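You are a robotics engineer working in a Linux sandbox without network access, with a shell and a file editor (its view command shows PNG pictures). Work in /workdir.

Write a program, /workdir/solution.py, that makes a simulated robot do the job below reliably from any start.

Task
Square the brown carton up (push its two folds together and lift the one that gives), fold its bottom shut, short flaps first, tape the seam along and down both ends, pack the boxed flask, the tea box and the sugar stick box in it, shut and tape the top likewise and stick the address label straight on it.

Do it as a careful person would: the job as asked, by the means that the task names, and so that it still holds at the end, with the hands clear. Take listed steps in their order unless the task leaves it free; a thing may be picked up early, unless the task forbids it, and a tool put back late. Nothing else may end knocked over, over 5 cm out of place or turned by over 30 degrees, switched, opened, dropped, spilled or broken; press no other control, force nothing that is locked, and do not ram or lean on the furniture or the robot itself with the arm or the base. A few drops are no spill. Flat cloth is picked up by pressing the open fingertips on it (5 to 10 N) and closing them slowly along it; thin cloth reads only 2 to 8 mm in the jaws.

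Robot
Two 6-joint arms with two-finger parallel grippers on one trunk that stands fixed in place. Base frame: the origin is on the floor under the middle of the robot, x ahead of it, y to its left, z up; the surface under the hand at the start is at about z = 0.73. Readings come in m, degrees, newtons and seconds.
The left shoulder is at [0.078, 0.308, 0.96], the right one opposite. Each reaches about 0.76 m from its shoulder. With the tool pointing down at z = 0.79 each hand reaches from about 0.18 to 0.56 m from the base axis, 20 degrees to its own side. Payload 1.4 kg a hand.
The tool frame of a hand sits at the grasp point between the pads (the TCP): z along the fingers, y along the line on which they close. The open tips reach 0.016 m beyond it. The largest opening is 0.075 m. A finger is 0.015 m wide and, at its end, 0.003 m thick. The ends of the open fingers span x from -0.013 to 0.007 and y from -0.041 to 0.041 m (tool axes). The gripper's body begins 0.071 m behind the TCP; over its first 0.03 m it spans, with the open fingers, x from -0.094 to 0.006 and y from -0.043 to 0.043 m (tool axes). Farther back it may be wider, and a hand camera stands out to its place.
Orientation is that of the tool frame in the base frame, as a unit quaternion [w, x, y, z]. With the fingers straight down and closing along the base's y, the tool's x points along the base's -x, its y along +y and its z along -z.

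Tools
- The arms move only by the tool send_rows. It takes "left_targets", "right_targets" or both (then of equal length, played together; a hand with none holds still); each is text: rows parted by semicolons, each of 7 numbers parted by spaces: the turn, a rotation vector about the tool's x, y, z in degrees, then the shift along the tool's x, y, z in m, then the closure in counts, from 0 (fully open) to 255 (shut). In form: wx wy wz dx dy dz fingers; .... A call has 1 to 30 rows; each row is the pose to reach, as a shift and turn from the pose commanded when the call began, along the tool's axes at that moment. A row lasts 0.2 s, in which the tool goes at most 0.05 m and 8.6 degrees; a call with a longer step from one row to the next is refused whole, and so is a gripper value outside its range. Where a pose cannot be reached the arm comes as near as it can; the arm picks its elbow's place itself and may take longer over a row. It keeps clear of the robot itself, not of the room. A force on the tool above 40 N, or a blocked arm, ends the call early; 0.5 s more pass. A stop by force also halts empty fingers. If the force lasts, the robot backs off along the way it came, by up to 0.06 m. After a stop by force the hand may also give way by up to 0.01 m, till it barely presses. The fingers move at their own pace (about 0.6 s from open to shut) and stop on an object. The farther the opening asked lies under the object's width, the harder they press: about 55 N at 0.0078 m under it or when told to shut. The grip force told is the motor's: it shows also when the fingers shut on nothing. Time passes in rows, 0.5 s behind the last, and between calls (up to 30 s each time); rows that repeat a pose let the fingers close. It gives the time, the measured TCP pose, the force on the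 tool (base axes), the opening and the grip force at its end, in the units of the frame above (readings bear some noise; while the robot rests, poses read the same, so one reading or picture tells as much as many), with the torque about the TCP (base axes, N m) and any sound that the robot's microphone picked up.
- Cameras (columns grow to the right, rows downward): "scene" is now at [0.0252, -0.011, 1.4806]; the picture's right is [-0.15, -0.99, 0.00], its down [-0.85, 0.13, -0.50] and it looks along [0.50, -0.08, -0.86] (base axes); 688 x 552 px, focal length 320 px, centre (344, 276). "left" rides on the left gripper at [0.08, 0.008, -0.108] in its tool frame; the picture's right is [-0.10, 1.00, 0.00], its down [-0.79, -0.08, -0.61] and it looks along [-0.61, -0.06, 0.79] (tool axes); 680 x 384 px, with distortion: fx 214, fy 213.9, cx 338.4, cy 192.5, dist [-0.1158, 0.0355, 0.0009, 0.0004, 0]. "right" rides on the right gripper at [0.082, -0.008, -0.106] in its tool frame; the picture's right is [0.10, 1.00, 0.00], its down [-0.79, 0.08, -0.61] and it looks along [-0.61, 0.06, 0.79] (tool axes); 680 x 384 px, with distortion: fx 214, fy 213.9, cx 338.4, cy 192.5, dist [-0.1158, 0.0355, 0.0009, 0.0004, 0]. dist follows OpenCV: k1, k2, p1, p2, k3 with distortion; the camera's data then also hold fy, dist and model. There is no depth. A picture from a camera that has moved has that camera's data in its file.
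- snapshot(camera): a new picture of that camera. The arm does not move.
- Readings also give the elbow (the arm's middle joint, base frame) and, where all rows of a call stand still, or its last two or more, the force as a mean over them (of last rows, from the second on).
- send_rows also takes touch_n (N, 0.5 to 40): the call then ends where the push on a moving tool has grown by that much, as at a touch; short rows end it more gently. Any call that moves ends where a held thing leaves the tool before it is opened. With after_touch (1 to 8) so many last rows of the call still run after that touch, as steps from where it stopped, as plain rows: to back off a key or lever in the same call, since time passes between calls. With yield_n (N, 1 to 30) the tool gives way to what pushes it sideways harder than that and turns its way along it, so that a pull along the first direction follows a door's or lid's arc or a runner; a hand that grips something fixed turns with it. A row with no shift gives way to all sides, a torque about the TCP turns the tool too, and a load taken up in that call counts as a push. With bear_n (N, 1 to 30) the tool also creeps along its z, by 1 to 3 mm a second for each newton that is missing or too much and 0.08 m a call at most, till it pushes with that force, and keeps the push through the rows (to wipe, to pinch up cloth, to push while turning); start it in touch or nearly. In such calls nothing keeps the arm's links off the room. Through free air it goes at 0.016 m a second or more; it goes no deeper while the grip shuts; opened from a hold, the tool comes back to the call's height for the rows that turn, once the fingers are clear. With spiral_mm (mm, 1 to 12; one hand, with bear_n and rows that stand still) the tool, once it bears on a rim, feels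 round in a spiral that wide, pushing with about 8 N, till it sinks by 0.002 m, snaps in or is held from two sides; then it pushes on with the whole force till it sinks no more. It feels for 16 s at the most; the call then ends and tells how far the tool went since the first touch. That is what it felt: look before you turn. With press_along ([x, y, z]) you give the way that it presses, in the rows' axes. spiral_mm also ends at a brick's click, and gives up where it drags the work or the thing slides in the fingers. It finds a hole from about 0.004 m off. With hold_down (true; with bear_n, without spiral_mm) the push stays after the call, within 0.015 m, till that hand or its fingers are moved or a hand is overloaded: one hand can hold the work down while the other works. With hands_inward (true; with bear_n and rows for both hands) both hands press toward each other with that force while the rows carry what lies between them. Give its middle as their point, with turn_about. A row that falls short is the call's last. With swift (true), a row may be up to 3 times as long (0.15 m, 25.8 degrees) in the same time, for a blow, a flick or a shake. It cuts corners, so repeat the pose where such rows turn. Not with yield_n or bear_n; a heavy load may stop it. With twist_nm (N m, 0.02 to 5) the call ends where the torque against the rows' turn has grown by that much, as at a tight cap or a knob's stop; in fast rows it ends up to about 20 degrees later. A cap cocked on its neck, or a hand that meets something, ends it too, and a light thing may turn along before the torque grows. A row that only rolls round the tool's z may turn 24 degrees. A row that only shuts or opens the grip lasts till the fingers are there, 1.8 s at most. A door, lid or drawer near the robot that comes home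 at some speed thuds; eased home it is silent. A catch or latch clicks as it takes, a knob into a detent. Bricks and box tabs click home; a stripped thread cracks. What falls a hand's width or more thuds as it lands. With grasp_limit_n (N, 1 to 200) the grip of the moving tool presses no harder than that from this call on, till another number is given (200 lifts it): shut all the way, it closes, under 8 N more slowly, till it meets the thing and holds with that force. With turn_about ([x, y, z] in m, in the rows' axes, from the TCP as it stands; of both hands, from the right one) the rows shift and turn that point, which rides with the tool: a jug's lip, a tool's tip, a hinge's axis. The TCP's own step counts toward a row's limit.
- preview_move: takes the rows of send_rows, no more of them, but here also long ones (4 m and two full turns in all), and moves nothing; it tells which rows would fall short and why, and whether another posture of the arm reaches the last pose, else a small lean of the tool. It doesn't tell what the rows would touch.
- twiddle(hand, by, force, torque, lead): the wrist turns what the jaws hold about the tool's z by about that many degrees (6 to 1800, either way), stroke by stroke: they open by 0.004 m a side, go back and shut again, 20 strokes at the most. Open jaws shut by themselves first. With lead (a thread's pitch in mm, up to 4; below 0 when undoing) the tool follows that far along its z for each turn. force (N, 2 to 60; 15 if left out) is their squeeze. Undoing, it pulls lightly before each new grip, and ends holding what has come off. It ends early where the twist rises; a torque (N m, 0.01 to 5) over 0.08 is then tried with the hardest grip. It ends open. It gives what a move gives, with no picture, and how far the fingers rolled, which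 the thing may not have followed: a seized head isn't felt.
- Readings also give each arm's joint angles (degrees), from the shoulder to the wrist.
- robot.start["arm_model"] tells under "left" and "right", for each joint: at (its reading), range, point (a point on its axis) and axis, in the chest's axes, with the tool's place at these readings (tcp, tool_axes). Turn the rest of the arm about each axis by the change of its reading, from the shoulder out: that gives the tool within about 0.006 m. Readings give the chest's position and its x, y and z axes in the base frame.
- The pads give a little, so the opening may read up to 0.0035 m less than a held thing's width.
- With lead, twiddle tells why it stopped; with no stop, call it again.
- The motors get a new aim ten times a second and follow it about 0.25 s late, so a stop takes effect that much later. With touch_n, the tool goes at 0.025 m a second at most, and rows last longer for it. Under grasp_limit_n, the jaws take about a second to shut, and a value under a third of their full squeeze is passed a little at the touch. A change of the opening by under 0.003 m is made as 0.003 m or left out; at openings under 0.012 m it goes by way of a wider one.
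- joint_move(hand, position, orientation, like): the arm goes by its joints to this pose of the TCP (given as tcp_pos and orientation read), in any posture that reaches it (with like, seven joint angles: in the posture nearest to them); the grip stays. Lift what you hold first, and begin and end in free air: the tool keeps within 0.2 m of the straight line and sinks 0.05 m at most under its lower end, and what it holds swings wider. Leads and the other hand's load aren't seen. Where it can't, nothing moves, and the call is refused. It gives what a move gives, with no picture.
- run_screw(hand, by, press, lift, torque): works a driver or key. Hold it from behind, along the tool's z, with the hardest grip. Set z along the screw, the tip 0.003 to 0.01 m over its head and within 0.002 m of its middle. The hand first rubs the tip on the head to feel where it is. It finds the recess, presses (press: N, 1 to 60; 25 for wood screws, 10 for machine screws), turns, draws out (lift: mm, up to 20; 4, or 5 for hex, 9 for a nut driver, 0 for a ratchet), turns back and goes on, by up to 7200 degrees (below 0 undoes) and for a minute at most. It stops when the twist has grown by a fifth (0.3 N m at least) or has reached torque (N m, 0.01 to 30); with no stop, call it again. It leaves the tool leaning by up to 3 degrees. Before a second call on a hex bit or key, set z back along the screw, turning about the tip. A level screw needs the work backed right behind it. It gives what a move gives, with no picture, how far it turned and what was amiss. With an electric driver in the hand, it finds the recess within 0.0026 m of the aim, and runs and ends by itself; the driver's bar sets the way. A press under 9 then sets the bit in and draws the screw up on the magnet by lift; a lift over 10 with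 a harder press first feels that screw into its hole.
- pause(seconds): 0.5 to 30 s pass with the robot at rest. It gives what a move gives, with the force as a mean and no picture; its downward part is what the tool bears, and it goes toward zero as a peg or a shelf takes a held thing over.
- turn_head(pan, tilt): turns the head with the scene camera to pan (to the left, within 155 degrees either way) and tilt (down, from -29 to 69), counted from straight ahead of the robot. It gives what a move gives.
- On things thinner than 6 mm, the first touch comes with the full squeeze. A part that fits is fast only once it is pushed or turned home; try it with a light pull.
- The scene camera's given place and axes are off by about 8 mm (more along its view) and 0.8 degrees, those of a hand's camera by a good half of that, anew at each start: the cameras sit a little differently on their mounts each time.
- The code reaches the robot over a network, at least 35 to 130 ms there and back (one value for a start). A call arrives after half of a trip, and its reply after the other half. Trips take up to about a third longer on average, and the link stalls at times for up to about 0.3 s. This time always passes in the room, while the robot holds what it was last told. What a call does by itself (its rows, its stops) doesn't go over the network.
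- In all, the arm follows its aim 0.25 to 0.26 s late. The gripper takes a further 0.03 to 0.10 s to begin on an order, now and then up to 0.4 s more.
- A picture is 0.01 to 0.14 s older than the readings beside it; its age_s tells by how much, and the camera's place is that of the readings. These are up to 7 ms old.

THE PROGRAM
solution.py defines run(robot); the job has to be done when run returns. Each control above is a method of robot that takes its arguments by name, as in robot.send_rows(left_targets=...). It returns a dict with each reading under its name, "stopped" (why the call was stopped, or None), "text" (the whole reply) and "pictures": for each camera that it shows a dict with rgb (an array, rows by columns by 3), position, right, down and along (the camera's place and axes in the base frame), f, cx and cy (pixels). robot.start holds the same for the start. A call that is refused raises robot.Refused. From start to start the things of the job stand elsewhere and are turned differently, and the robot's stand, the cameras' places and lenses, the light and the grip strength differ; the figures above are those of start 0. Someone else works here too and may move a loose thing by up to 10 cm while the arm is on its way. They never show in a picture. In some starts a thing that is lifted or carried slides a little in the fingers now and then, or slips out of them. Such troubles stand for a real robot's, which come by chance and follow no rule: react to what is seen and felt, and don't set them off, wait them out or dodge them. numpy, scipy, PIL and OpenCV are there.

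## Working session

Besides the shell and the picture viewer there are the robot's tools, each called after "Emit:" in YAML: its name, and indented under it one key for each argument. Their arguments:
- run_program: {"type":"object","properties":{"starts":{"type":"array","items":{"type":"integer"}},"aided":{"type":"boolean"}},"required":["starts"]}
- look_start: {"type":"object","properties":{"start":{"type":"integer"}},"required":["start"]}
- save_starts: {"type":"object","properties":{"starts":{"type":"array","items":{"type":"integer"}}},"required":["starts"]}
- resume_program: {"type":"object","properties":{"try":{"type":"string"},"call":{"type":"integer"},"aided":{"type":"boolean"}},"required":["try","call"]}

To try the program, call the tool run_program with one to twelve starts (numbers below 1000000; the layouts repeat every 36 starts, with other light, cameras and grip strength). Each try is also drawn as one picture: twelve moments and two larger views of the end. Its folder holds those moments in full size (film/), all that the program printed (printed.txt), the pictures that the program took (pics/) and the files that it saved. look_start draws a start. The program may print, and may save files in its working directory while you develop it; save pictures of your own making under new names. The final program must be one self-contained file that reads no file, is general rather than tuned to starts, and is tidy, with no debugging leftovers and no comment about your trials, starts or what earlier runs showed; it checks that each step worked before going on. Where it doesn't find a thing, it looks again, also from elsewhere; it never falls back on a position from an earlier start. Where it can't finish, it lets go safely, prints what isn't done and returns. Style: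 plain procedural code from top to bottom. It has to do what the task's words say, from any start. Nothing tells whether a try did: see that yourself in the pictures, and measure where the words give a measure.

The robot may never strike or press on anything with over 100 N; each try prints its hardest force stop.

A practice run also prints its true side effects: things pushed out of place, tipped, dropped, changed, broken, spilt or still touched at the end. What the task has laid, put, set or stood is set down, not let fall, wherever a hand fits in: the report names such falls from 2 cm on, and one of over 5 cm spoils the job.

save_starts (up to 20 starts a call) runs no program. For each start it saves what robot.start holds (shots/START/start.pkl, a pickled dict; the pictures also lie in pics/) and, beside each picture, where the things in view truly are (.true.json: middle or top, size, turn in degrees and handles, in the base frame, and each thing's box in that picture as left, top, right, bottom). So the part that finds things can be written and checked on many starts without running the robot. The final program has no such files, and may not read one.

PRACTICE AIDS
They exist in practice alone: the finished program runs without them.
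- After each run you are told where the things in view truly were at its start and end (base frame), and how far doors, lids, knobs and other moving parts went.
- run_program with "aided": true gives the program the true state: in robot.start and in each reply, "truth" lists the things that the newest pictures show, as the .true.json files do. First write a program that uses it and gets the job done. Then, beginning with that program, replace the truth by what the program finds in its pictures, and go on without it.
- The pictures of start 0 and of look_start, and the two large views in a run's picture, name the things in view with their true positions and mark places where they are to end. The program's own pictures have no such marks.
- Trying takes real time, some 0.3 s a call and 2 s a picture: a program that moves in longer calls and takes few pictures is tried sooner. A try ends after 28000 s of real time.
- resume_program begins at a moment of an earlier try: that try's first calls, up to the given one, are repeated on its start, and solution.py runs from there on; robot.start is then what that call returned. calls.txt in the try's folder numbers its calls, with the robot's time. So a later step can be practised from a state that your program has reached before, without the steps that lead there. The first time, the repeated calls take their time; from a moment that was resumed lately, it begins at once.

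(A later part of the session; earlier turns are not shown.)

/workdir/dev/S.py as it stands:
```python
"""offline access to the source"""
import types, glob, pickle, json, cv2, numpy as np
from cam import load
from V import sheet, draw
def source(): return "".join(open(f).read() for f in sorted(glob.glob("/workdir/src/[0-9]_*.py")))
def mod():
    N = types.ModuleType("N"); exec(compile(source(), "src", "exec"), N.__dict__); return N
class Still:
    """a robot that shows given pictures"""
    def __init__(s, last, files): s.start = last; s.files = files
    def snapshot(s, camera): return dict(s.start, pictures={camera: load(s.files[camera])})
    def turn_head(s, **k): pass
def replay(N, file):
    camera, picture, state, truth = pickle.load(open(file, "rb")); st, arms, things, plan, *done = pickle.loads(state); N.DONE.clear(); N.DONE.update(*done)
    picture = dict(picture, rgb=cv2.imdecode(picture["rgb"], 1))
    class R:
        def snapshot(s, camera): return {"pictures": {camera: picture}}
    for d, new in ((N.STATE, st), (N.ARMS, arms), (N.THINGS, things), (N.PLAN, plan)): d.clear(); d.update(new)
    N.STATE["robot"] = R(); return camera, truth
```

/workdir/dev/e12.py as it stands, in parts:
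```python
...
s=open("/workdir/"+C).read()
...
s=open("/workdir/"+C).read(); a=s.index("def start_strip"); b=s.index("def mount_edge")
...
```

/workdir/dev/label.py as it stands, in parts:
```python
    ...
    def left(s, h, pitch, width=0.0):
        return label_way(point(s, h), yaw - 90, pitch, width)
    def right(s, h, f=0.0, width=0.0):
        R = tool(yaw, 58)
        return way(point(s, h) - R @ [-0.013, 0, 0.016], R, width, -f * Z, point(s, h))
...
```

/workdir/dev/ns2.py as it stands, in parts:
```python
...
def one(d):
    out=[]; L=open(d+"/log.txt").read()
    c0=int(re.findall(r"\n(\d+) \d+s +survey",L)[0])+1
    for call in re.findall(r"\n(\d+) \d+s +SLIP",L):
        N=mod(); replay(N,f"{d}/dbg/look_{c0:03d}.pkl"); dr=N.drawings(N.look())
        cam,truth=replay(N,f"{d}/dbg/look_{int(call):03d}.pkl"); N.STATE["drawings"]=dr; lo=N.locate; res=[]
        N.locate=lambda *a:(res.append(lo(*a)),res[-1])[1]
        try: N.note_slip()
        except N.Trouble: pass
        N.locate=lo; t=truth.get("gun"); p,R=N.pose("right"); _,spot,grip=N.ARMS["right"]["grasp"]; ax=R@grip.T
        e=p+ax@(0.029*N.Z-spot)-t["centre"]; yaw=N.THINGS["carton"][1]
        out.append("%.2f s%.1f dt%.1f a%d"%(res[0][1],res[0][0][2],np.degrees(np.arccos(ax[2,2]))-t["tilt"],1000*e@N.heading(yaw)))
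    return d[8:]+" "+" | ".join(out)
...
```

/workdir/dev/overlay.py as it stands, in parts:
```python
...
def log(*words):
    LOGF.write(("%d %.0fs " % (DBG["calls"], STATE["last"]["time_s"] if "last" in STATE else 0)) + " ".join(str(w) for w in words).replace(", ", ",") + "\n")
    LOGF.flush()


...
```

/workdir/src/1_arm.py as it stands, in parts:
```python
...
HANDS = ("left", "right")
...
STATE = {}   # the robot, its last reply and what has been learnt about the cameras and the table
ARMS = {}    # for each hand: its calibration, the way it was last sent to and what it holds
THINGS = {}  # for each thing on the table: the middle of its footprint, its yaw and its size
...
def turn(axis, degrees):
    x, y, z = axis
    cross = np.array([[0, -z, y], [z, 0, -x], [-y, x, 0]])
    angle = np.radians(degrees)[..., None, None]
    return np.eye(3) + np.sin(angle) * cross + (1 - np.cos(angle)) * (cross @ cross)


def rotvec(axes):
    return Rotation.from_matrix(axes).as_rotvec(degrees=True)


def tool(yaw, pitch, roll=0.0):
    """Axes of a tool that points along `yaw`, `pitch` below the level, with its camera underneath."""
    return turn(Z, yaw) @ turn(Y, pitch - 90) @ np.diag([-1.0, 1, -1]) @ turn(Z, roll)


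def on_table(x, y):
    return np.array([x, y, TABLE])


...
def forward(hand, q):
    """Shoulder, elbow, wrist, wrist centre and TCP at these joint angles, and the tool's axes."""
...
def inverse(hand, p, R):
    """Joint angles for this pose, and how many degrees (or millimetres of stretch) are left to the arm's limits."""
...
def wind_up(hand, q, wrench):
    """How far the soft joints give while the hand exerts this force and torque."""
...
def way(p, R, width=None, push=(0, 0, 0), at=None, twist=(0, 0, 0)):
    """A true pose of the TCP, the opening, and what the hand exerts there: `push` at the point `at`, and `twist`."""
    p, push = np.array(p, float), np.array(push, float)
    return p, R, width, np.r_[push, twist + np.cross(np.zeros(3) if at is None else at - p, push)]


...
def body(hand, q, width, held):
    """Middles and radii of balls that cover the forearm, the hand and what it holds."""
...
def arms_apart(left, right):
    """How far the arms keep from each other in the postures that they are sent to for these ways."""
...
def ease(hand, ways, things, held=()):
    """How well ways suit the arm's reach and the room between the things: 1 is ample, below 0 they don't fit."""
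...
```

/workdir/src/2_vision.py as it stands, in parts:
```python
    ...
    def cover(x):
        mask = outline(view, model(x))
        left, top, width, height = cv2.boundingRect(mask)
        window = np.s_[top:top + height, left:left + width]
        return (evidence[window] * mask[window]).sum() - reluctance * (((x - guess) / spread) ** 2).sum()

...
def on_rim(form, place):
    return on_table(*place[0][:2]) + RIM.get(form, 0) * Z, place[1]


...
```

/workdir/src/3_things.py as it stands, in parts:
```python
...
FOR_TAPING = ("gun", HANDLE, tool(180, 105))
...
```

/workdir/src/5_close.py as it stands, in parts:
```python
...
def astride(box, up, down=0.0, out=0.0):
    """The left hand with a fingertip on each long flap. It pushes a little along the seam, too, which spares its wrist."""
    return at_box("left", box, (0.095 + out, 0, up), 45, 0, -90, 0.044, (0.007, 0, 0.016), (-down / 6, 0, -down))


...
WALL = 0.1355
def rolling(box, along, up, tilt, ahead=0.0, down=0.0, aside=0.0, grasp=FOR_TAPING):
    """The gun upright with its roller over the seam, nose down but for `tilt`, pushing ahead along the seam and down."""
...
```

Emit:
run_program:
  starts: [0,8,9,11,13,19]
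  aided: true

```text
start 0: the program ran to its end; ended at 793 s after 468 calls; force stops 0; side effects: none; picture: runs/104_start0/film.png
truly, at the start (base frame, m): boxed flask middle [0.328, 0.045, 0.757], turned -90.0 degrees; brown carton inside top [0.408, -0.221, 0.818], turned -90.0 degrees; tea box middle [0.43, 0.172, 0.751], turned 1.0 degrees; sugar stick box middle [0.448, -0.028, 0.747], turned 0.0 degrees; address label middle [0.563, 0.06, 0.805], turned -90.0 degrees; brown carton left bottom flap middle [0.363, -0.186, 0.739], turned to 0.0 degrees (shut 90.0, open 0.0); brown carton front bottom flap middle [0.359, -0.221, 0.732], turned to 0.0 degrees (shut 90.0, open 0.0); brown carton left wall middle [0.453, -0.186, 0.739], turned to 2.0 degrees (shut 90.0, open 0.0); brown carton back bottom flap middle [0.361, -0.391, 0.742], turned to 0.0 degrees (shut 90.0, open 0.0); brown carton back wall middle [0.454, -0.391, 0.742], turned to 178.0 degrees (shut 90.0, open 0.0); brown carton left top flap middle [0.543, -0.185, 0.739], turned to 0.0 degrees (shut 90.0, open 0.0); brown carton front top flap middle [0.547, -0.22, 0.732], turned to 0.0 degrees (shut 90.0, open 0.0); brown carton back top flap middle [0.548, -0.39, 0.742], turned to 0.0 degrees (shut 90.0, open 0.0); label feeder middle [0.589, 0.06, 0.767], turned -90.0 degrees
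truly, at the end (base frame, m): brown carton middle [0.432, -0.194, 0.866], turned -28.0 degrees; boxed flask middle [0.296, 0.209, 0.757], turned -77.0 degrees; brown carton inside top [0.473, -0.117, 0.911], turned -28.0 degrees; tea box middle [0.425, 0.252, 0.751], turned -27.0 degrees; sugar stick box middle [0.571, 0.209, 0.747], turned -12.0 degrees; address label middle [0.563, 0.06, 0.805], turned -90.0 degrees; red tape gun middle [0.432, -0.5, 0.759], turned 70.0 degrees
truly, parts that move: brown carton left bottom flap turns from 90 (shut) to 0 (open) degrees: 0 at the start, 0 to 123.1 on the way, 90 at the end; brown carton front bottom flap turns from 90 (shut) to 0 (open) degrees: 0 at the start, -0.6 to 90.3 on the way, 90.3 at the end; brown carton left wall turns from 90 (shut) to 0 (open) degrees: 2 at the start, 2 to 108.8 on the way, 89.7 at the end; brown carton back bottom flap turns from 90 (shut) to 0 (open) degrees: 0 at the start, -8.8 to 90.3 on the way, 90.3 at the end; brown carton back wall turns from 90 (shut) to 0 (open) degrees: 178 at the start, 71.2 to 178 on the way, 90.3 at the end; brown carton left top flap turns from 90 (shut) to 0 (open) degrees: 0 at the start, 0 to 1.3 on the way, 1 at the end; brown carton front top flap turns from 90 (shut) to 0 (open) degrees: 0 at the start, -0.9 to 4.9 on the way, 0.3 at the end; brown carton back top flap turns from 90 (shut) to 0 (open) degrees: 0 at the start, -2.8 to 1.2 on the way, -0.3 at the end
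Trying to shut and tape the bottom: stopped in row 8 (left hand): the arm was blocked (hand on something outside); the commanded pose is now the measured one.
Trying to shut and tape the bottom: stopped in row 8 (left hand): the arm was blocked (hand on something outside); the commanded pose is now the measured one.
Trying to shut and tape the bottom: stopped in row 8 (left hand): the arm was blocked (hand on something outside); the commanded pose is now the measured one.
Trying to shut and tape the bottom: stopped in row 8 (left hand): the arm was blocked (hand on something outside); the commanded pose is now the measured one.
Trying to shut and tape the bottom: stopped in row 8 (left hand): the arm was blocked (hand on something outside); the commanded pose is now the measured one.
Not done: shut and tape the bottom, lay it on its end, stand it upright, pack the flask, pack the tea, pack the sugar, shut and tape the top, put the gun back, stick the label on.

start 8: the program ran to its end; ended at 1266 s after 669 calls; force stops 0; side effects: none; picture: runs/104_start8/film.png
truly, at the start (base frame, m): boxed flask middle [0.422, 0.148, 0.757], turned -92.0 degrees; brown carton inside top [0.445, -0.114, 0.818], turned -80.0 degrees; tea box middle [0.525, 0.305, 0.751], turned 108.0 degrees; sugar stick box middle [0.528, 0.119, 0.747], turned -13.0 degrees; address label middle [0.652, 0.206, 0.805], turned -85.0 degrees; brown carton front bottom flap middle [0.397, -0.122, 0.732], turned to 0.0 degrees (shut 90.0, open 0.0); brown carton left bottom flap middle [0.395, -0.087, 0.739], turned to 0.0 degrees (shut 90.0, open 0.0); brown carton back bottom flap middle [0.425, -0.29, 0.742], turned to 0.0 degrees (shut 90.0, open 0.0); brown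 carton left wall middle [0.483, -0.072, 0.739], turned to 2.0 degrees (shut 90.0, open 0.0); brown carton back wall middle [0.517, -0.274, 0.742], turned to 178.0 degrees (shut 90.0, open 0.0); brown carton left top flap middle [0.572, -0.057, 0.739], turned to 0.0 degrees (shut 90.0, open 0.0); brown carton front top flap middle [0.582, -0.091, 0.732], turned to 0.0 degrees (shut 90.0, open 0.0); brown carton back top flap middle [0.61, -0.259, 0.742], turned to 0.0 degrees (shut 90.0, open 0.0)
truly, at the end (base frame, m): brown carton middle [0.431, -0.241, 0.782], turned 145.0 degrees; brown carton inside top [0.481, -0.17, 0.738], turned 145.0 degrees; sugar stick box middle [0.505, -0.245, 0.755], turned -34.0 degrees; address label middle [0.652, 0.206, 0.805], turned -85.0 degrees; red tape gun middle [0.439, -0.469, 0.759], turned 77.0 degrees
truly, parts that move: brown carton front bottom flap turns from 90 (shut) to 0 (open) degrees: 0 at the start, -1.5 to 90 on the way, 90 at the end; brown carton left bottom flap turns from 90 (shut) to 0 (open) degrees: 0 at the start, 0 to 108 on the way, 89.7 at the end; brown carton back bottom flap turns from 90 (shut) to 0 (open) degrees: 0 at the start, -7.1 to 90.3 on the way, 90 at the end; brown carton left wall turns from 90 (shut) to 0 (open) degrees: 2 at the start, 2 to 106.5 on the way, 87.8 at the end; brown carton back wall turns from 90 (shut) to 0 (open) degrees: 178 at the start, 73.5 to 178 on the way, 92.2 at the end; brown carton left top flap turns from 90 (shut) to 0 (open) degrees: 0 at the start, -2 to 115.2 on the way, 90 at the end; brown carton front top flap turns from 90 (shut) to 0 (open) degrees: 0 at the start, -3.3 to 90.3 on the way, 90.2 at the end; brown carton back top flap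 turns from 90 (shut) to 0 (open) degrees: 0 at the start, -2 to 90.3 on the way, 90.3 at the end
Trying to shut and tape the top: stopped in row 9 (left hand): the arm was blocked (hand on something outside); the commanded pose is now the measured one.
Trying to shut and tape the top: stopped in row 9 (left hand): the arm was blocked (hand on something outside); the commanded pose is now the measured one.
Starting the strip: stopped in row 7 (right hand): the held thing left the tool; the commanded pose is now the measured one.
Trying to shut and tape the top: stopped in row 9 (left hand): the arm was blocked (hand on something outside); the commanded pose is now the measured one.
Trying to shut and tape the top: stopped in row 9 (left hand): the arm was blocked (hand on something outside); the commanded pose is now the measured one.
Trying to shut and tape the top: stopped in row 9 (left hand): the arm was blocked (hand on something outside); the commanded pose is now the measured one.
Not done: shut and tape the top, put the gun back, stick the label on.

start 9: the program ran to its end; ended at 1250 s after 694 calls; force stops 0; side effects: none; picture: runs/104_start9/film.png
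truly, at the start (base frame, m): boxed flask middle [0.378, 0.195, 0.757], turned -90.0 degrees; brown carton inside top [0.487, -0.056, 0.818], turned -95.0 degrees; tea box middle [0.504, 0.3, 0.751], turned 173.0 degrees; sugar stick box middle [0.498, 0.122, 0.747], turned 0.0 degrees; address label middle [0.613, 0.21, 0.805], turned -90.0 degrees; brown carton back bottom flap middle [0.422, -0.22, 0.742], turned to 0.0 degrees (shut 90.0, open 0.0); brown carton front bottom flap middle [0.438, -0.051, 0.732], turned to 0.0 degrees (shut 90.0, open 0.0); brown carton left bottom flap middle [0.445, -0.016, 0.739], turned to 0.0 degrees (shut 90.0, open 0.0); brown carton back wall middle [0.515, -0.229, 0.742], turned to 178.0 degrees (shut 90.0, open 0.0); brown carton left wall middle [0.535, -0.025, 0.739], turned to 2.0 degrees (shut 90.0, open 0.0); brown carton back top flap middle [0.609, -0.238, 0.742], turned to 0.0 degrees (shut 90.0, open 0.0); brown carton left top flap middle [0.624, -0.033, 0.739], turned to 0.0 degrees (shut 90.0, open 0.0); label feeder middle [0.639, 0.21, 0.767], turned -90.0 degrees
truly, at the end (base frame, m): brown carton middle [0.475, -0.23, 0.782], turned 151.0 degrees; brown carton inside top [0.518, -0.154, 0.738], turned 151.0 degrees; sugar stick box middle [0.54, -0.231, 0.755], turned -30.0 degrees; address label middle [0.613, 0.21, 0.805], turned -90.0 degrees; red tape gun middle [0.428, -0.521, 0.759], turned 78.0 degrees
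truly, parts that move: brown carton back bottom flap turns from 90 (shut) to 0 (open) degrees: 0 at the start, -7.3 to 90.3 on the way, 90 at the end; brown carton front bottom flap turns from 90 (shut) to 0 (open) degrees: 0 at the start, -4.9 to 90.3 on the way, 90 at the end; brown carton left bottom flap turns from 90 (shut) to 0 (open) degrees: 0 at the start, 0 to 117.2 on the way, 89.8 at the end; brown carton back wall turns from 90 (shut) to 0 (open) degrees: 178 at the start, 71.8 to 178 on the way, 92.3 at the end; brown carton left wall turns from 90 (shut) to 0 (open) degrees: 2 at the start, 2 to 108.2 on the way, 87.7 at the end; brown carton back top flap turns from 90 (shut) to 0 (open) degrees: 0 at the start, -1.3 to 90.3 on the way, 90.3 at the end; brown carton left top flap turns from 90 (shut) to 0 (open) degrees: 0 at the start, -3.6 to 114.7 on the way, 90 at the end; brown carton front top flap turns from 90 (shut) to 0 (open) degrees: 0 at the start, -2.9 to 90.3 on the way, 90.2 at the end
Trying to shut and tape the top: stopped in row 9 (left hand): the arm was blocked (hand on something outside); the commanded pose is now the measured one.
Trying to shut and tape the top: stopped in row 9 (left hand): the arm was blocked (hand on something outside); the commanded pose is now the measured one.
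Trying to shut and tape the top: stopped in row 9 (left hand): the arm was blocked (hand on something outside); the commanded pose is now the measured one.
Trying to shut and tape the top: stopped in row 9 (left hand): the arm was blocked (hand on something outside); the commanded pose is now the measured one.
Trying to shut and tape the top: stopped in row 9 (left hand): the arm was blocked (hand on something outside); the commanded pose is now the measured one.
Not done: shut and tape the top, put the gun back, stick the label on.

start 11: the program ran to its end; ended at 926 s after 495 calls; force stops 0; side effects: none; picture: runs/104_start11/film.png
truly, at the start (base frame, m): boxed flask middle [0.258, 0.119, 0.757], turned -94.0 degrees; brown carton inside top [0.381, -0.093, 0.818], turned -95.0 degrees; tea box middle [0.413, 0.252, 0.751], turned -170.0 degrees; sugar stick box middle [0.381, 0.102, 0.747], turned -4.0 degrees; address label middle [0.55, 0.119, 0.805], turned -78.0 degrees; brown carton back bottom flap middle [0.316, -0.258, 0.742], turned to 0.0 degrees (shut 90.0, open 0.0); brown carton back wall middle [0.409, -0.266, 0.742], turned to 178.0 degrees (shut 90.0, open 0.0); brown carton front bottom flap middle [0.332, -0.088, 0.732], turned to 0.0 degrees (shut 90.0, open 0.0); brown carton left bottom flap middle [0.339, -0.054, 0.739], turned to 0.0 degrees (shut 90.0, open 0.0); brown carton left wall middle [0.428, -0.062, 0.739], turned to 2.0 degrees (shut 90.0, open 0.0); brown carton back top flap middle [0.503, -0.275, 0.742], turned to 0.0 degrees (shut 90.0, open 0.0); brown carton front top flap middle [0.518, -0.106, 0.732], turned to 0.0 degrees (shut 90.0, open 0.0); brown carton left top flap middle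 [0.518, -0.071, 0.739], turned to 0.0 degrees (shut 90.0, open 0.0); label feeder middle [0.575, 0.124, 0.767], turned -78.0 degrees; leaflet middle [0.722, -0.221, 0.863], turned -75.0 degrees
truly, at the end (base frame, m): brown carton middle [0.39, -0.27, 0.866], turned -32.0 degrees; boxed flask middle [0.594, 0.335, 0.757], turned -41.0 degrees; brown carton inside top [0.436, -0.197, 0.911], turned -32.0 degrees; tea box middle [0.461, 0.294, 0.751], turned -169.0 degrees; sugar stick box middle [0.306, 0.363, 0.747], turned -35.0 degrees; address label middle [0.55, 0.119, 0.805], turned -78.0 degrees; red tape gun middle [0.437, -0.519, 0.759], turned 78.0 degrees; brown carton front bottom flap middle [0.413, -0.234, 0.917], turned to 90.2 degrees (shut 90.0, open 0.0); brown carton front top flap middle [0.391, -0.269, 0.773], turned to 2.2 degrees (shut 90.0, open 0.0); brown carton left bottom flap middle [0.369, -0.153, 0.913], turned to 90.0 degrees (shut 90.0, open 0.0)
truly, parts that move: brown carton back bottom flap turns from 90 (shut) to 0 (open) degrees: 0 at the start, -8.3 to 90.3 on the way, 90.3 at the end; brown carton back wall turns from 90 (shut) to 0 (open) degrees: 178 at the start, 72.7 to 178 on the way, 88.9 at the end; brown carton front bottom flap turns from 90 (shut) to 0 (open) degrees: 0 at the start, -0.9 to 90.3 on the way, 90.2 at the end; brown carton left bottom flap turns from 90 (shut) to 0 (open) degrees: 0 at the start, 0 to 137.1 on the way, 90 at the end; brown carton left wall turns from 90 (shut) to 0 (open) degrees: 2 at the start, 2 to 107.3 on the way, 91.1 at the end; brown carton back top flap turns from 90 (shut) to 0 (open) degrees: 0 at the start, -1.6 to 1.7 on the way, 0.9 at the end; brown carton front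 top flap turns from 90 (shut) to 0 (open) degrees: 0 at the start, -0.6 to 13.4 on the way, 2.2 at the end; brown carton left top flap turns from 90 (shut) to 0 (open) degrees: 0 at the start, 0 to 0 on the way, 0 at the end
Trying to square the carton: something lies where the flask is to go.
Trying to shut and tape the bottom: stopped in row 8 (left hand): the arm was blocked (hand on something outside); the commanded pose is now the measured one.
Trying to shut and tape the bottom: stopped in row 8 (left hand): the arm was blocked (hand on something outside); the commanded pose is now the measured one.
Trying to shut and tape the bottom: stopped in row 8 (left hand): the arm was blocked (hand on something outside); the commanded pose is now the measured one.
Trying to shut and tape the bottom: stopped in row 8 (left hand): the arm was blocked (hand on something outside); the commanded pose is now the measured one.
Trying to shut and tape the bottom: stopped in row 9 (left hand): the arm was blocked (hand on something outside); the commanded pose is now the measured one.
Not done: shut and tape the bottom, lay it on its end, stand it upright, pack the flask, pack the tea, pack the sugar, shut and tape the top, put the gun back, stick the label on.

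start 13: the program ran to its end; ended at 693 s after 392 calls; force stops 0; side effects: none; picture: runs/104_start13/film.png
truly, at the start (base frame, m): brown carton middle [0.48, -0.224, 0.732], turned -93.0 degrees; boxed flask middle [0.266, 0.058, 0.757], turned 96.0 degrees; brown carton inside top [0.436, -0.222, 0.818], turned -93.0 degrees; tea box middle [0.403, 0.119, 0.751], turned 27.0 degrees; sugar stick box middle [0.395, -0.005, 0.747], turned -134.0 degrees; address label middle [0.513, 0.06, 0.805], turned -90.0 degrees; brown carton front bottom flap middle [0.387, -0.22, 0.732], turned to 0.0 degrees (shut 90.0, open 0.0); brown carton left bottom flap middle [0.392, -0.185, 0.739], turned to 0.0 degrees (shut 90.0, open 0.0); brown carton back bottom flap middle [0.379, -0.389, 0.742], turned to 0.0 degrees (shut 90.0, open 0.0); brown carton left wall middle [0.482, -0.189, 0.739], turned to 2.0 degrees (shut 90.0, open 0.0); brown carton back wall middle [0.473, -0.394, 0.742], turned to 178.0 degrees (shut 90.0, open 0.0); brown carton left top flap middle [0.572, -0.193, 0.739], turned to 0.0 degrees (shut 90.0, open 0.0); brown carton front top flap middle [0.574, -0.228, 0.732], turned to 0.0 degrees (shut 90.0, open 0.0); brown carton back top flap middle [0.566, -0.398, 0.742], turned to 0.0 degrees (shut 90.0, open 0.0); label feeder middle [0.539, 0.06, 0.767], turned -90.0 degrees
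truly, at the end (base frame, m): brown carton middle [0.454, -0.246, 0.782], turned 131.0 degrees; boxed flask middle [0.574, 0.239, 0.757], turned 107.0 degrees; brown carton inside top [0.519, -0.189, 0.738], turned 131.0 degrees; tea box middle [0.47, 0.208, 0.751], turned 14.0 degrees; sugar stick box middle [0.321, 0.227, 0.747], turned 105.0 degrees; address label middle [0.513, 0.06, 0.805], turned -90.0 degrees; red tape gun middle [0.424, -0.506, 0.759], turned 64.0 degrees; brown carton front top flap middle [0.454, -0.246, 0.876], turned to -0.0 degrees (shut 90.0, open 0.0)
truly, parts that move: brown carton front bottom flap turns from 90 (shut) to 0 (open) degrees: 0 at the start, -0.6 to 90.3 on the way, 90.2 at the end; brown carton left bottom flap turns from 90 (shut) to 0 (open) degrees: 0 at the start, 0 to 123 on the way, 89.9 at the end; brown carton back bottom flap turns from 90 (shut) to 0 (open) degrees: 0 at the start, -8 to 90.3 on the way, 90.2 at the end; brown carton left wall turns from 90 (shut) to 0 (open) degrees: 2 at the start, 2 to 107.4 on the way, 90.7 at the end; brown carton back wall turns from 90 (shut) to 0 (open) degrees: 178 at the start, 72.6 to 178 on the way, 89.3 at the end; brown carton left top flap turns from 90 (shut) to 0 (open) degrees: 0 at the start, -4 to 22.8 on the way, 22.8 at the end; brown carton front top flap turns from 90 (shut) to 0 (open) degrees: 0 at the start, -2 to 4.9 on the way, -0 at the end; brown carton back top flap turns from 90 (shut) to 0 (open) degrees: 0 at the start, -1.3 to 2.7 on the way, 0.1 at the end
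Trying to stand it upright: stopped in row 7 (right hand): the held thing left the tool; the commanded pose is now the measured one.
Trying to pack the flask: the left arm doesn't reach.
Trying to pack the flask: the left arm doesn't reach.
Trying to pack the flask: the left arm doesn't reach.
Trying to pack the flask: the left arm doesn't reach.
Trying to pack the flask: the left arm doesn't reach.
Not done: pack the flask, pack the tea, pack the sugar, shut and tape the top, put the gun back, stick the label on.

start 19: the program ran to its end; ended at 727 s after 405 calls; force stops 0; side effects: none; picture: runs/104_start19/film.png
truly, at the start (base frame, m): brown carton middle [0.433, -0.255, 0.732], turned -88.0 degrees; boxed flask middle [0.329, 0.039, 0.757], turned -86.0 degrees; brown carton inside top [0.389, -0.257, 0.818], turned -88.0 degrees; tea box middle [0.446, 0.152, 0.751], turned 112.0 degrees; sugar stick box middle [0.445, -0.055, 0.747], turned 18.0 degrees; address label middle [0.581, -0.009, 0.805], turned -71.0 degrees; brown carton left bottom flap middle [0.342, -0.224, 0.739], turned to 0.0 degrees (shut 90.0, open 0.0); brown carton front bottom flap middle [0.34, -0.259, 0.732], turned to 0.0 degrees (shut 90.0, open 0.0); brown carton left wall middle [0.432, -0.22, 0.739], turned to 2.0 degrees (shut 90.0, open 0.0); brown carton back bottom flap middle [0.346, -0.429, 0.742], turned to 0.0 degrees (shut 90.0, open 0.0); brown carton back wall middle [0.44, -0.425, 0.742], turned to 178.0 degrees (shut 90.0, open 0.0); brown carton left top flap middle [0.522, -0.217, 0.739], turned to 0.0 degrees (shut 90.0, open 0.0); brown carton front top flap middle [0.527, -0.252, 0.732], turned to 0.0 degrees (shut 90.0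, open 0.0); brown carton back top flap middle [0.534, -0.422, 0.742], turned to 0.0 degrees (shut 90.0, open 0.0); label feeder middle [0.605, -0.001, 0.767], turned -71.0 degrees
truly, at the end (base frame, m): brown carton middle [0.422, -0.215, 0.866], turned -28.0 degrees; boxed flask middle [0.319, 0.191, 0.757], turned -50.0 degrees; brown carton inside top [0.463, -0.139, 0.911], turned -28.0 degrees; tea box middle [0.435, 0.234, 0.751], turned 159.0 degrees; sugar stick box middle [0.555, 0.189, 0.747], turned -40.0 degrees; address label middle [0.581, -0.009, 0.805], turned -71.0 degrees
truly, parts that move: brown carton left bottom flap turns from 90 (shut) to 0 (open) degrees: 0 at the start, 0 to 125 on the way, 90 at the end; brown carton front bottom flap turns from 90 (shut) to 0 (open) degrees: 0 at the start, -0.9 to 90.3 on the way, 90.3 at the end; brown carton left wall turns from 90 (shut) to 0 (open) degrees: 2 at the start, 2 to 135 on the way, 87.8 at the end; brown carton back bottom flap turns from 90 (shut) to 0 (open) degrees: 0 at the start, -8 to 90.3 on the way, 90.3 at the end; brown carton back wall turns from 90 (shut) to 0 (open) degrees: 178 at the start, 45 to 178 on the way, 92.2 at the end; brown carton left top flap turns from 90 (shut) to 0 (open) degrees: 0 at the start, 0 to 1.2 on the way, 1.1 at the end; brown carton front top flap turns from 90 (shut) to 0 (open) degrees: 0 at the start, -2.5 to 5 on the way, 0.7 at the end; brown carton back top flap turns from 90 (shut) to 0 (open) degrees: 0 at the start, -1 to 3.2 on the way, 0 at the end
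Trying to shut and tape the bottom: stopped in row 8 (left hand): the arm was blocked (hand on something outside); the commanded pose is now the measured one.
Trying to shut and tape the bottom: stopped in row 8 (left hand): the arm was blocked (hand on something outside); the commanded pose is now the measured one.
Trying to shut and tape the bottom: stopped in row 8 (left hand): the arm was blocked (hand on something outside); the commanded pose is now the measured one.
Drawing the right hand back: the right arm doesn't reach.
Drawing the right hand back: the right hand isn't free.
Starting the strip: stopped in row 10 (right hand): the held thing left the tool; the commanded pose is now the measured one.
Trying to shut and tape the bottom: stopped in row 6 (right hand): the held thing left the tool; the commanded pose is now the measured one.
Trying to shut and tape the bottom: the gun was moved.
Not done: shut and tape the bottom, lay it on its end, stand it upright, pack the flask, pack the tea, pack the sugar, shut and tape the top, put the gun back, stick the label on.
```

```bash
cd /workdir/dev; for s in 0 8 9; do grep -E "run_strip" ../runs/104_start$s/log.txt | grep -E "^[0-9]+ [0-9]+s run_strip:[0-9]+ \|L\[" | cut -c1-210 | head -9; echo; done; diff <(sed -n '/^def steadying/,/^def beside/p' ../src_ctx12/5_close.py) <(sed -n '/^def steadying/,/^def beside/p' ../src/5_close.py); cat t8.py; sed -n 100,168p ../src/1_arm.py
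```

```text
199 350s run_strip:1682 |L[455,65,987] e[2,-1,-3] r0 F[3,-2,1] o0.0 |R e[-4,1,-5] r3 F[1,-1,2] o21.8 |  
203 358s run_strip:1687 |L[511,-53,941] e[2,-3,8] r2 F[4,-2,2] o0.0 |R e[-4,4,4] r2 F[1,0,1] o21.8 |  
204 360s run_strip:1688 |L[518,-58,943] e[0,0,0] r0 F[0,1,0] o0.0 |R e[-3,3,4] r2 F[0,0,0] o21.8 |  rip STOP stopped in row 8 (left hand): the arm was blocked (hand on something outside); the commanded pose is 
258 446s run_strip:1682 |L[455,66,987] e[-1,0,-4] r1 F[0,0,-2] o0.0 |R e[-6,2,-5] r3 F[2,-1,2] o21.8 |  
262 454s run_strip:1687 |L[513,-50,941] e[2,0,9] r1 F[2,-1,3] o0.0 |R e[-4,3,2] r2 F[2,0,2] o21.8 |  
263 457s run_strip:1688 |L[521,-55,942] e[0,0,0] r0 F[0,0,1] o0.0 |R e[-3,2,3] r1 F[0,-2,-1] o21.8 |  STOP stopped in row 8 (left hand): the arm was blocked (hand on something outside); the commanded pose is no
317 541s run_strip:1682 |L[457,65,984] e[1,-1,-6] r1 F[1,-1,-1] o0.0 |R e[-5,2,-9] r3 F[1,-1,1] o21.8 |  
321 549s run_strip:1687 |L[513,-52,941] e[1,-1,8] r1 F[-1,1,2] o0.0 |R e[-4,1,0] r2 F[1,0,2] o21.8 |  rip,rip 
322 552s run_strip:1688 |L[523,-60,943] e[0,0,0] r0 F[0,0,0] o0.0 |R e[-3,1,1] r2 F[0,0,-1] o21.8 |  STOP stopped in row 8 (left hand): the arm was blocked (hand on something outside); the commanded pose is now

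201 400s run_strip:1682 |L[434,43,989] e[0,0,-2] r0 F[0,-1,2] o0.0 |R e[-7,3,-8] r3 F[1,0,2] o22.0 |  
205 409s run_strip:1687 |L[492,-75,939] e[1,-2,7] r1 F[3,-2,2] o0.0 |R e[-4,1,-2] r2 F[1,0,2] o22.0 | C=[418,-214,867,-29,90]  rip 
206 411s run_strip:1688 |L[493,-76,932] e[2,-3,9] r2 F[2,0,16] o0.0 |R e[-4,1,-2] r2 F[0,0,2] o22.0 |  
217 431s run_strip:1691 |L[436,42,989] e[1,0,-1] r0 F[3,-2,2] o0.0 |R e[-2,-1,1] r1 F[-2,-1,-5] o22.0 |  
397 788s run_strip:1682 |L[471,21,904] e[-2,0,-5] r1 F[4,-2,-1] o0.0 |R e[-6,1,-9] r3 F[1,-1,3] o22.0 |  
401 797s run_strip:1687 |L[515,-100,855] e[2,1,5] r1 F[2,-1,1] o0.0 |R e[-3,1,-4] r2 F[0,0,1] o22.0 |  
402 800s run_strip:1688 |L[520,-109,858] e[0,0,0] r0 F[-1,0,-1] o0.0 |R e[-2,0,-4] r2 F[0,0,-1] o22.0 |  STOP stopped in row 9 (left hand): the arm was blocked (hand on something outside); the commanded pose is
457 891s run_strip:1682 |L[472,22,904] e[-1,1,-5] r1 F[1,-2,-1] o0.0 |R e[-7,1,-9] r3 F[2,-1,2] o22.0 |  
461 899s run_strip:1687 |L[516,-102,857] e[2,0,6] r1 F[1,0,1] o0.0 |R e[-4,1,-3] r2 F[0,0,1] o22.0 |  

237 435s run_strip:1682 |L[466,63,989] e[0,-1,-1] r0 F[-3,1,0] o0.0 |R e[-6,0,-4] r2 F[1,-2,2] o21.7 |  
241 443s run_strip:1687 |L[520,-56,939] e[5,-1,7] r1 F[4,-2,2] o0.0 |R e[-5,2,-1] r2 F[1,1,2] o21.7 |  
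242 445s run_strip:1688 |L[517,-56,931] e[2,0,8] r1 F[-2,0,16] o0.0 |R e[-5,2,-1] r2 F[3,0,2] o21.7 |  
255 466s run_strip:1691 |L[467,64,989] e[1,0,-2] r0 F[4,-3,2] o0.0 |R e[-4,-2,3] r1 F[0,-1,-4] o21.7 |  
434 809s run_strip:1682 |L[492,35,905] e[-1,2,-3] r0 F[2,-2,0] o0.0 |R e[-6,2,-7] r3 F[2,-1,2] o21.7 |  
438 817s run_strip:1687 |L[549,-82,856] e[3,3,6] r1 F[-6,3,1] o0.0 |R e[-6,1,-3] r2 F[1,1,1] o21.7 |  
439 820s run_strip:1688 |L[552,-89,857] e[0,0,0] r0 F[-3,2,-1] o0.0 |R e[-5,0,-3] r2 F[1,0,0] o21.7 |  rip STOP stopped in row 9 (left hand): the arm was blocked (hand on something outside); the commanded pose 
495 910s run_strip:1682 |L[490,30,904] e[0,-1,-4] r0 F[3,-4,-2] o0.0 |R e[-8,1,-8] r2 F[1,-1,2] o21.7 |  
499 918s run_strip:1687 |L[547,-86,857] e[1,0,7] r1 F[2,-1,2] o0.0 |R e[-6,-1,-5] r2 F[1,0,2] o21.7 |  

3c3
<     R, tip = tool(box[1] - 125, 55), box[0] + turn(Z, box[1]) @ [0.03, -0.015, 0.004 + up]
---
>     R, tip = tool(box[1] - 142, 43), box[0] + turn(Z, box[1]) @ [0.058, -0.008, 0.004 + up]
from S import *
N=mod(); replay(N,"../runs/102_start9/dbg/look_673.pkl"); globals().update({k:v for k,v in N.__dict__.items() if k[0]!="_"})
for h in HANDS: ARMS[h]["offset"]=np.zeros(6); ARMS[h]["shift"]=np.zeros(3)
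def st(box,up,down,sw,pitch,ac,al,roll):
    R, tip = tool(box[1] + sw, pitch, roll), box[0] + turn(Z, box[1]) @ [ac, al, 0.004 + up]
    return way(tip - R @ [-0.013, 0, 0.016], R, 0.0, -down * Z, tip)
stages=((0.1, 0.012, 42, 1, 6), (0.14, 0.01, 45, 1, 5),(WALL,-0.03,45,-6),(WALL,-0.06,25,-6),(0.16,-0.03,25))
def gunroom(left,right):
    q=inverse("left",*left[:2])[0]; m,r=body("left",q,0,())
    q=inverse("right",*right[:2])[0]; o,s=body("right",q,0,cover(FOR_TAPING)); o,s=o[-5:],s[-5:]
    return (np.linalg.norm(m[:,None]-o,axis=-1)-r[:,None]-s).min()
for form,x,y,yaw in (("bottom up",.483,-.082,58),("bottom up",.46,-.13,60),("upright",.48,-.13,56)):
    box=on_rim(form,(on_table(x,y),yaw)); print(form,x,y,yaw)
    out=[]
    for sw in (-155,-140,-125,-110,-95):
      for pitch in (40,55,70):
        for ac,al in ((0.03,-0.015),(0.06,-0.015),(0.03,-0.05),(0.06,-0.05)):
          for roll in (0,):
            w=st(box,0,15,sw,pitch,ac,al,roll); e=ease("left",[w,st(box,0.05,0,sw,pitch,ac,al,roll)],[])
            b=min(arms_apart(w,rolling(box,*s)) for s in stages); g=min(gunroom(w,rolling(box,*s)) for s in stages)
            q=inverse("left",*w[:2])[0]; wu=wind_up("left",q,w[3]); off=np.linalg.norm(forward("left",q+wu)[0][4]-w[0])
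            out.append((round(1000*b),round(1000*g),round(e,1),round(1000*off),sw,pitch,ac,al))
    print(" now",[o for o in out if o[4:]==(-125,55,0.03,-0.015)])
    for o in sorted([o for o in out if o[2]>0.3 and o[1]>5],reverse=True)[:7]: print("  ",o)

# ---------------------------------------------------------------- the arms

LIMITS = np.array([[-148, 173], [-88, 118], [2, 175], [-88, 88], [2, 178], [-118, 118]], float)
SAFE_LIMITS = LIMITS + [[0, 0], [0, 0], [18, 0], [0, 0], [0, 0], [0, 0]]
STIFFNESS = np.array([80.0, 80, 80, 10, 10, 10])
FELL_SHORT = " hand out of reach, approached as far as the arm can"
TIP = np.array([0, 0, 0.016])
WIDE = 0.075
HAND_BALLS = np.array([[-0.003, 0, 0.006, 0.011], [-0.01, 0, -0.018, 0.02], [-0.02, 0, -0.042, 0.03], [-0.058, 0, -0.052, 0.028],
                       [-0.015, 0.025, -0.08, 0.026], [-0.015, -0.025, -0.08, 0.026], [-0.072, 0.025, -0.08, 0.026],
                       [-0.072, -0.025, -0.08, 0.026], [-0.044, 0, -0.12, 0.038], [-0.044, 0, -0.165, 0.04],
                       [0.08, 0, -0.108, 0.022], [0.035, 0, -0.11, 0.015]])
TRUNK = [(on_table(0.04, 0), 0, (0.24, 0.86, 0.14)), (on_table(0, 0), 0, (0.14, 0.14, 0.8)),
         (on_table(0.06, 0.3), 0, (0.1, 0.1, 0.28)), (on_table(0.06, -0.3), 0, (0.1, 0.1, 0.28))]


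def root(hand):
    return np.array([0.06, 0.3 * SIDE[hand], 0.96]) + ARMS[hand]["shift"]


def forward(hand, q):
    """Shoulder, elbow, wrist, wrist centre and TCP at these joint angles, and the tool's axes."""
    s, q = -SIDE[hand], np.transpose(q)
    r1 = turn(Z, s * q[0])
    r2 = r1 @ turn(Y, q[1])
    r3 = r2 @ turn(Y, q[2] - 90)
    r4 = r3 @ turn(Y, q[3] - 90)
    r6 = r4 @ turn(X, -s * (q[4] - 90)) @ turn(Z, -s * q[5])
    links = [r1 @ [0.02, 0, 0], r2 @ [0, 0, 0.264], r3 @ [0.245, 0, 0.06], r4 @ [0, 0, -0.074], r6 @ [-0.044, 0, -0.1663]]
    return root(hand) + np.cumsum(links, axis=0), r6 @ np.diag([-1.0, 1, -1])


def inverse(hand, p, R):
    """Joint angles for this pose, and how many degrees (or millimetres of stretch) are left to the arm's limits."""
    s = -SIDE[hand]
    wrist = p - R @ [0.044, 0, 0.1663] - root(hand)
    yaw = np.degrees(np.arctan2(wrist[1], wrist[0]))
    local = turn(Z, -yaw) @ R @ np.diag([-1.0, 1, -1])
    pitch = wrap(np.degrees(np.arctan2(local[2, 2], -local[0, 2])) - 90) + 90
    side = np.degrees(np.arcsin(np.clip(-local[1, 2], -1, 1)))
    a = np.hypot(wrist[0], wrist[1]) - 0.02 - 0.074 * cos(pitch)
    b = wrist[2] + 0.074 * sin(pitch)
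    upper, lower = 0.264, np.hypot(0.245, 0.06)
    d = min(np.hypot(a, b), 0.997 * (upper + lower))
    q2 = 90 - np.degrees(np.arctan2(b, a) + np.arccos(np.clip((upper ** 2 + d ** 2 - lower ** 2) / (2 * upper * d), -1, 1)))
    q3 = np.degrees(np.arccos(np.clip((d ** 2 - upper ** 2 - lower ** 2) / (2 * upper * lower), -1, 1)) + np.arctan2(0.06, 0.245))
    roll = (turn(Y, pitch - 90) @ turn(X, side)).T @ local
    q = np.array([s * yaw, q2, q3, pitch - q2 - q3 + 90, 90 - s * side, -s * np.degrees(np.arctan2(roll[1, 0], roll[0, 0]))])
    return q, min(spare(hand, q), (upper + lower - np.hypot(a, b)) * 1000)


def spare(hand, q):
    read = q - ARMS[hand]["offset"]
    return min((read - LIMITS[:, 0]).min(), (LIMITS[:, 1] - read).min())


def wind_up(hand, q, wrench):
    """How far the soft joints give while the hand exerts this force and torque."""
    if not wrench.any():
        return np.zeros(6)
    points, R = forward(hand, q)
    s = -SIDE[hand]
    across = turn(Z, s * q[0]) @ Y
    ahead = turn(Z, s * q[0]) @ turn(Y, q[1] + q[2] + q[3] - 180) @ X
    axes = np.array([s * Z, across, across, across, -s * ahead, s * R[:, 2]])
    levers = points[4] - np.vstack([root(hand), points[[0, 1, 2, 3, 3]]])
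    return np.degrees((np.cross(axes, levers) @ wrench[:3] + axes @ wrench[3:]) / STIFFNESS)
```

```bash
cd /workdir/dev; export OMP_NUM_THREADS=1 OPENBLAS_NUM_THREADS=1; cat > t9.py <<'E'
from S import *
N=mod(); replay(N,"../runs/102_start9/dbg/look_673.pkl"); globals().update({k:v for k,v in N.__dict__.items() if k[0]!="_"})
for h in HANDS: ARMS[h]["offset"]=np.zeros(6); ARMS[h]["shift"]=np.zeros(3)
def st(box,up,down,sw,pitch,ac,al,roll):
    R, tip = tool(box[1] + sw, pitch, roll), box[0] + turn(Z, box[1]) @ [ac, al, 0.004 + up]
    return way(tip - R @ [-0.013, 0, 0.016], R, 0.0, -down * Z, tip)
def off(w):
    q=inverse("left",*w[:2])[0]; wu=wind_up("left",q,w[3]); P,R=forward("left",q+wu); return round(1000*np.linalg.norm(P[4]-w[0])),round(np.linalg.norm(rotvec(R@w[1].T)))
stages=((0.1, 0.012, 42, 1, 6), (0.14, 0.01, 45, 1, 5),(WALL,-0.03,45,-6),(WALL,-0.06,25,-6),(0.16,-0.03,25))
def gunroom(left,right):
    q=inverse("left",*left[:2])[0]; m,r=body("left",q,0,())
    q=inverse("right",*right[:2])[0]; o,s=body("right",q,0,cover(FOR_TAPING)); o,s=o[-5:],s[-5:]
    return (np.linalg.norm(m[:,None]-o,axis=-1)-r[:,None]-s).min()
boxes=[on_rim(form,(on_table(x,y),yaw)) for form,x,y,yaw in (("bottom up",.483,-.082,58),("bottom up",.46,-.13,60),("upright",.48,-.13,56),("upright",.52,-.15,61),("bottom up",.44,-.19,58))]
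print("astride",[off(astride(b,0.004,15)) for b in boxes])
def rate(sw,pitch,ac,al,roll,down):
    r=[]
    for box in boxes:
        w=st(box,0,down,sw,pitch,ac,al,roll); e=ease("left",[w,st(box,0.05,0,sw,pitch,ac,al,roll)],[])
        r.append((round(1000*min(arms_apart(w,rolling(box,*s)) for s in stages)),round(1000*min(gunroom(w,rolling(box,*s)) for s in stages)),round(e,1),*off(w)))
    return r
print("old",rate(-125,55,.03,-.015,0,15)); print("new",rate(-142,43,.058,-.008,0,15))
out=[]
for sw in (-155,-142,-130,-115):
  for pitch in (45,52,58,65):
    for ac,al in ((0.058,-0.008),(0.065,-0.03)):
      for roll in (0,-20,20):
        r=np.array(rate(sw,pitch,ac,al,roll,14)); out.append((*r[:,:3].min(0),*r[:,3:].max(0),sw,pitch,ac,al,roll))
for o in sorted([o for o in out if o[3]<100 and o[1]>0 and o[2]>0],reverse=True)[:14]: print(np.round(o,3).tolist())
E
python3 t9.py; grep -h "other arm" ../runs/10[12]_*/log.txt | cut -c1-200 | head
```

```text
astride [(94, 18), (95, 17), (100, 17), (106, 18), (99, 18)]
old [(19, 10, np.float64(0.2), 103, 19), (34, 10, np.float64(-0.4), 108, 20), (19, 10, np.float64(0.8), 116, 20), (37, -2, np.float64(-1.4), 133, 20), (44, 3, np.float64(-2.9), 119, 20)]
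new [(65, 36, 1.0, 105, 19), (89, 36, 1.0, 113, 21), (69, 36, 1.0, 117, 20), (88, 36, np.float64(0.0), 128, 21), (100, 36, np.float64(0.7), 121, 22)]
252 463s SHORT end_strip:1623 right row 2 (row 2: the arm would meet the other arm; short by 0.005 m and 0.0 degrees)
253 464s SHORT end_strip:1623 right row 1 (row 1: the arm would meet the other arm; short by 0.01 m and 1.0 degrees)
254 465s SHORT end_strip:1623 right row 1 (row 1: the arm would meet the other arm; short by 0.009 m and 1.0 degrees)
255 466s SHORT end_strip:1623 right row 1 (row 1: the arm would meet the other arm; short by 0.008 m and 1.0 degrees)
256 466s SHORT end_strip:1624 right row 1 (row 1: the arm would meet the other arm; short by 0.009 m and 2.0 degrees)
267 480s SHORT end_strip:1633 right row 11 (row 11: the arm would meet the other arm; short by 0.01 m and 2.0 degrees)
332 589s SHORT end_strip:1623 right row 1 (row 1: the arm would meet the other arm; short by 0.006 m and 0.0 degrees)
333 590s SHORT end_strip:1623 right row 1 (row 1: the arm would meet the other arm; short by 0.01 m and 1.0 degrees)
334 591s SHORT end_strip:1623 right row 1 (row 1: the arm would meet the other arm; short by 0.01 m and 1.0 degrees)
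335 591s SHORT end_strip:1623 right row 1 (row 1: the arm would meet the other arm; short by 0.01 m and 1.0 degrees)
```

```bash
cd /workdir/dev; export OMP_NUM_THREADS=1 OPENBLAS_NUM_THREADS=1; cat > t10.py <<'E'
from S import *
import re
N=mod(); rows=[]
for d in sorted(glob.glob("../runs/10[124]_*")):
    L=open(d+"/log.txt").read().split("\n"); new="104" in d; slip=None; n=0
    for l in L:
        m=re.match(r"(\d+) \d+s +SLIP",l)
        if m: slip=int(m[1]); n=0
        if re.match(r"\d+ \d+s run_strip:\d+ \|L\[",l):
            n+=1
            if n==3:
                replay(N,f"{d}/dbg/look_{slip:03d}.pkl"); box=N.on_rim(N.STATE["form"],N.THINGS["carton"])
                sw,pitch,ac,al=(-142,43,.058,-.008) if new else (-125,55,.03,-.015)
                R,tip=N.tool(box[1]+sw,pitch),box[0]+N.turn(N.Z,box[1])@[ac,al,.004]; w=N.way(tip-R@[-.013,0,.016],R,0,-15*N.Z,tip)
                q=N.inverse("left",*w[:2])[0]; wu=N.wind_up("left",q,w[3]); P,R2=N.forward("left",q+wu)
                rows.append((round(1000*np.linalg.norm(P[4]-w[0])),round(np.linalg.norm(N.rotvec(R2@R.T)),1),wu.round(1).tolist(),"BLOCKED" if "blocked" in l else re.search(r"e\S+ r\d+ F\S+",l)[0],d[8:]))
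last=None
for r in sorted(rows):
    if (r[3]=="BLOCKED",r[4],r[0]//3)!=last: print(*r)
    last=(r[3]=="BLOCKED",r[4],r[0]//3)
E
python3 t10.py
```

```text
103 19.0 [0.0, 5.9, 3.8, 9.0, 3.1, -0.0] e[-2,2,7] r1 F[1,0,18] 102_start9
104 19.2 [0.0, 5.9, 3.9, 9.2, 2.9, 0.0] e[-1,2,5] r0 F[-3,2,15] 101_start5
106 19.8 [0.0, 5.8, 4.0, 10.0, 1.7, -0.0] e[-2,4,6] r1 F[-4,4,17] 101_start22
106 19.9 [0.0, 5.8, 4.0, 10.0, 1.7, 0.0] e[-3,4,5] r1 F[-1,1,16] 102_start25
106 20.0 [0.0, 5.8, 4.0, 10.2, 1.4, 0.0] e[-1,4,9] r1 F[-2,2,18] 102_start0
107 20.0 [0.0, 5.8, 4.0, 10.1, 1.5, -0.0] e[0,7,8] r1 F[1,0,17] 101_start7
107 20.0 [0.0, 5.9, 4.0, 10.0, 1.7, -0.0] e[-4,3,0] r1 F[1,-1,16] 102_start10
107 20.0 [0.0, 5.9, 4.0, 10.1, 1.5, 0.0] e[-2,4,8] r1 F[-2,2,19] 101_start4
107 20.0 [0.0, 5.9, 4.0, 10.1, 1.6, 0.0] e[0,3,8] r1 F[0,0,17] 102_start30
110 20.2 [0.0, 6.1, 4.0, 10.0, 1.8, -0.0] e[-2,2,6] r0 F[-4,3,16] 102_start34
111 20.4 [0.0, 6.0, 3.9, 9.5, 6.3, 0.0] e[2,0,8] r1 F[-2,0,16] 104_start9
114 20.7 [0.0, 6.0, 3.9, 9.8, 6.1, -0.0] BLOCKED 104_start0
115 19.7 [0.0, 6.2, 3.8, 9.5, 2.5, 0.0] e[-1,6,7] r1 F[-4,2,17] 102_start0
116 19.7 [0.0, 6.2, 3.8, 9.4, 2.7, 0.0] e[-4,4,5] r1 F[1,0,17] 102_start34
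116 19.8 [0.0, 6.2, 3.9, 9.6, 2.3, 0.0] e[-2,7,7] r1 F[-1,1,17] 101_start7
116 19.8 [0.0, 6.2, 3.9, 9.6, 2.4, -0.0] e[-1,4,8] r1 F[-2,2,17] 101_start4
116 21.2 [0.0, 6.1, 4.0, 10.4, 5.6, -0.0] BLOCKED 104_start19
116 21.3 [0.0, 6.0, 4.0, 10.6, 5.5, 0.0] e[2,-2,6] r1 F[-3,1,16] 104_start13
116 21.3 [0.0, 6.0, 4.0, 10.6, 5.5, -0.0] e[2,-3,9] r2 F[2,0,16] 104_start8
116 21.4 [0.0, 6.0, 4.0, 10.6, 5.5, -0.0] BLOCKED 104_start19
117 19.8 [0.0, 6.3, 3.9, 9.4, 2.7, 0.0] e[1,3,5] r1 F[-5,4,15] 102_start9
117 19.8 [0.0, 6.3, 3.9, 9.5, 2.5, 0.0] e[-1,4,3] r1 F[1,0,17] 101_start5
117 19.8 [0.0, 6.4, 3.9, 9.3, 2.8, 0.0] e[-6,3,-4] r2 F[4,-2,16] 102_start10
117 19.9 [0.0, 6.2, 3.9, 9.6, 2.4, 0.0] e[-1,4,8] r1 F[0,1,18] 101_start4
118 20.0 [0.0, 6.3, 3.9, 9.7, 2.2, -0.0] e[-3,5,5] r1 F[1,0,17] 101_start22
119 20.0 [0.0, 6.4, 3.9, 9.5, 2.5, 0.0] e[-2,7,7] r1 F[2,-1,17] 101_start7
119 20.3 [0.0, 6.3, 3.9, 9.9, 1.8, -0.0] e[-6,6,2] r2 F[-4,4,17] 102_start25
119 20.3 [0.0, 6.3, 3.9, 10.0, 1.7, -0.0] e[-2,5,6] r1 F[1,1,18] 102_start30
120 21.8 [0.0, 6.2, 4.1, 10.9, 5.2, 0.0] BLOCKED 104_start11
122 20.5 [0.0, 6.3, 3.8, 9.3, 6.4, -0.0] BLOCKED 104_start8
122 21.8 [0.0, 6.4, 4.1, 10.8, 5.3, 0.0] BLOCKED 104_start11
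127 21.2 [0.0, 6.5, 3.9, 10.0, 5.9, 0.0] BLOCKED 104_start9
```

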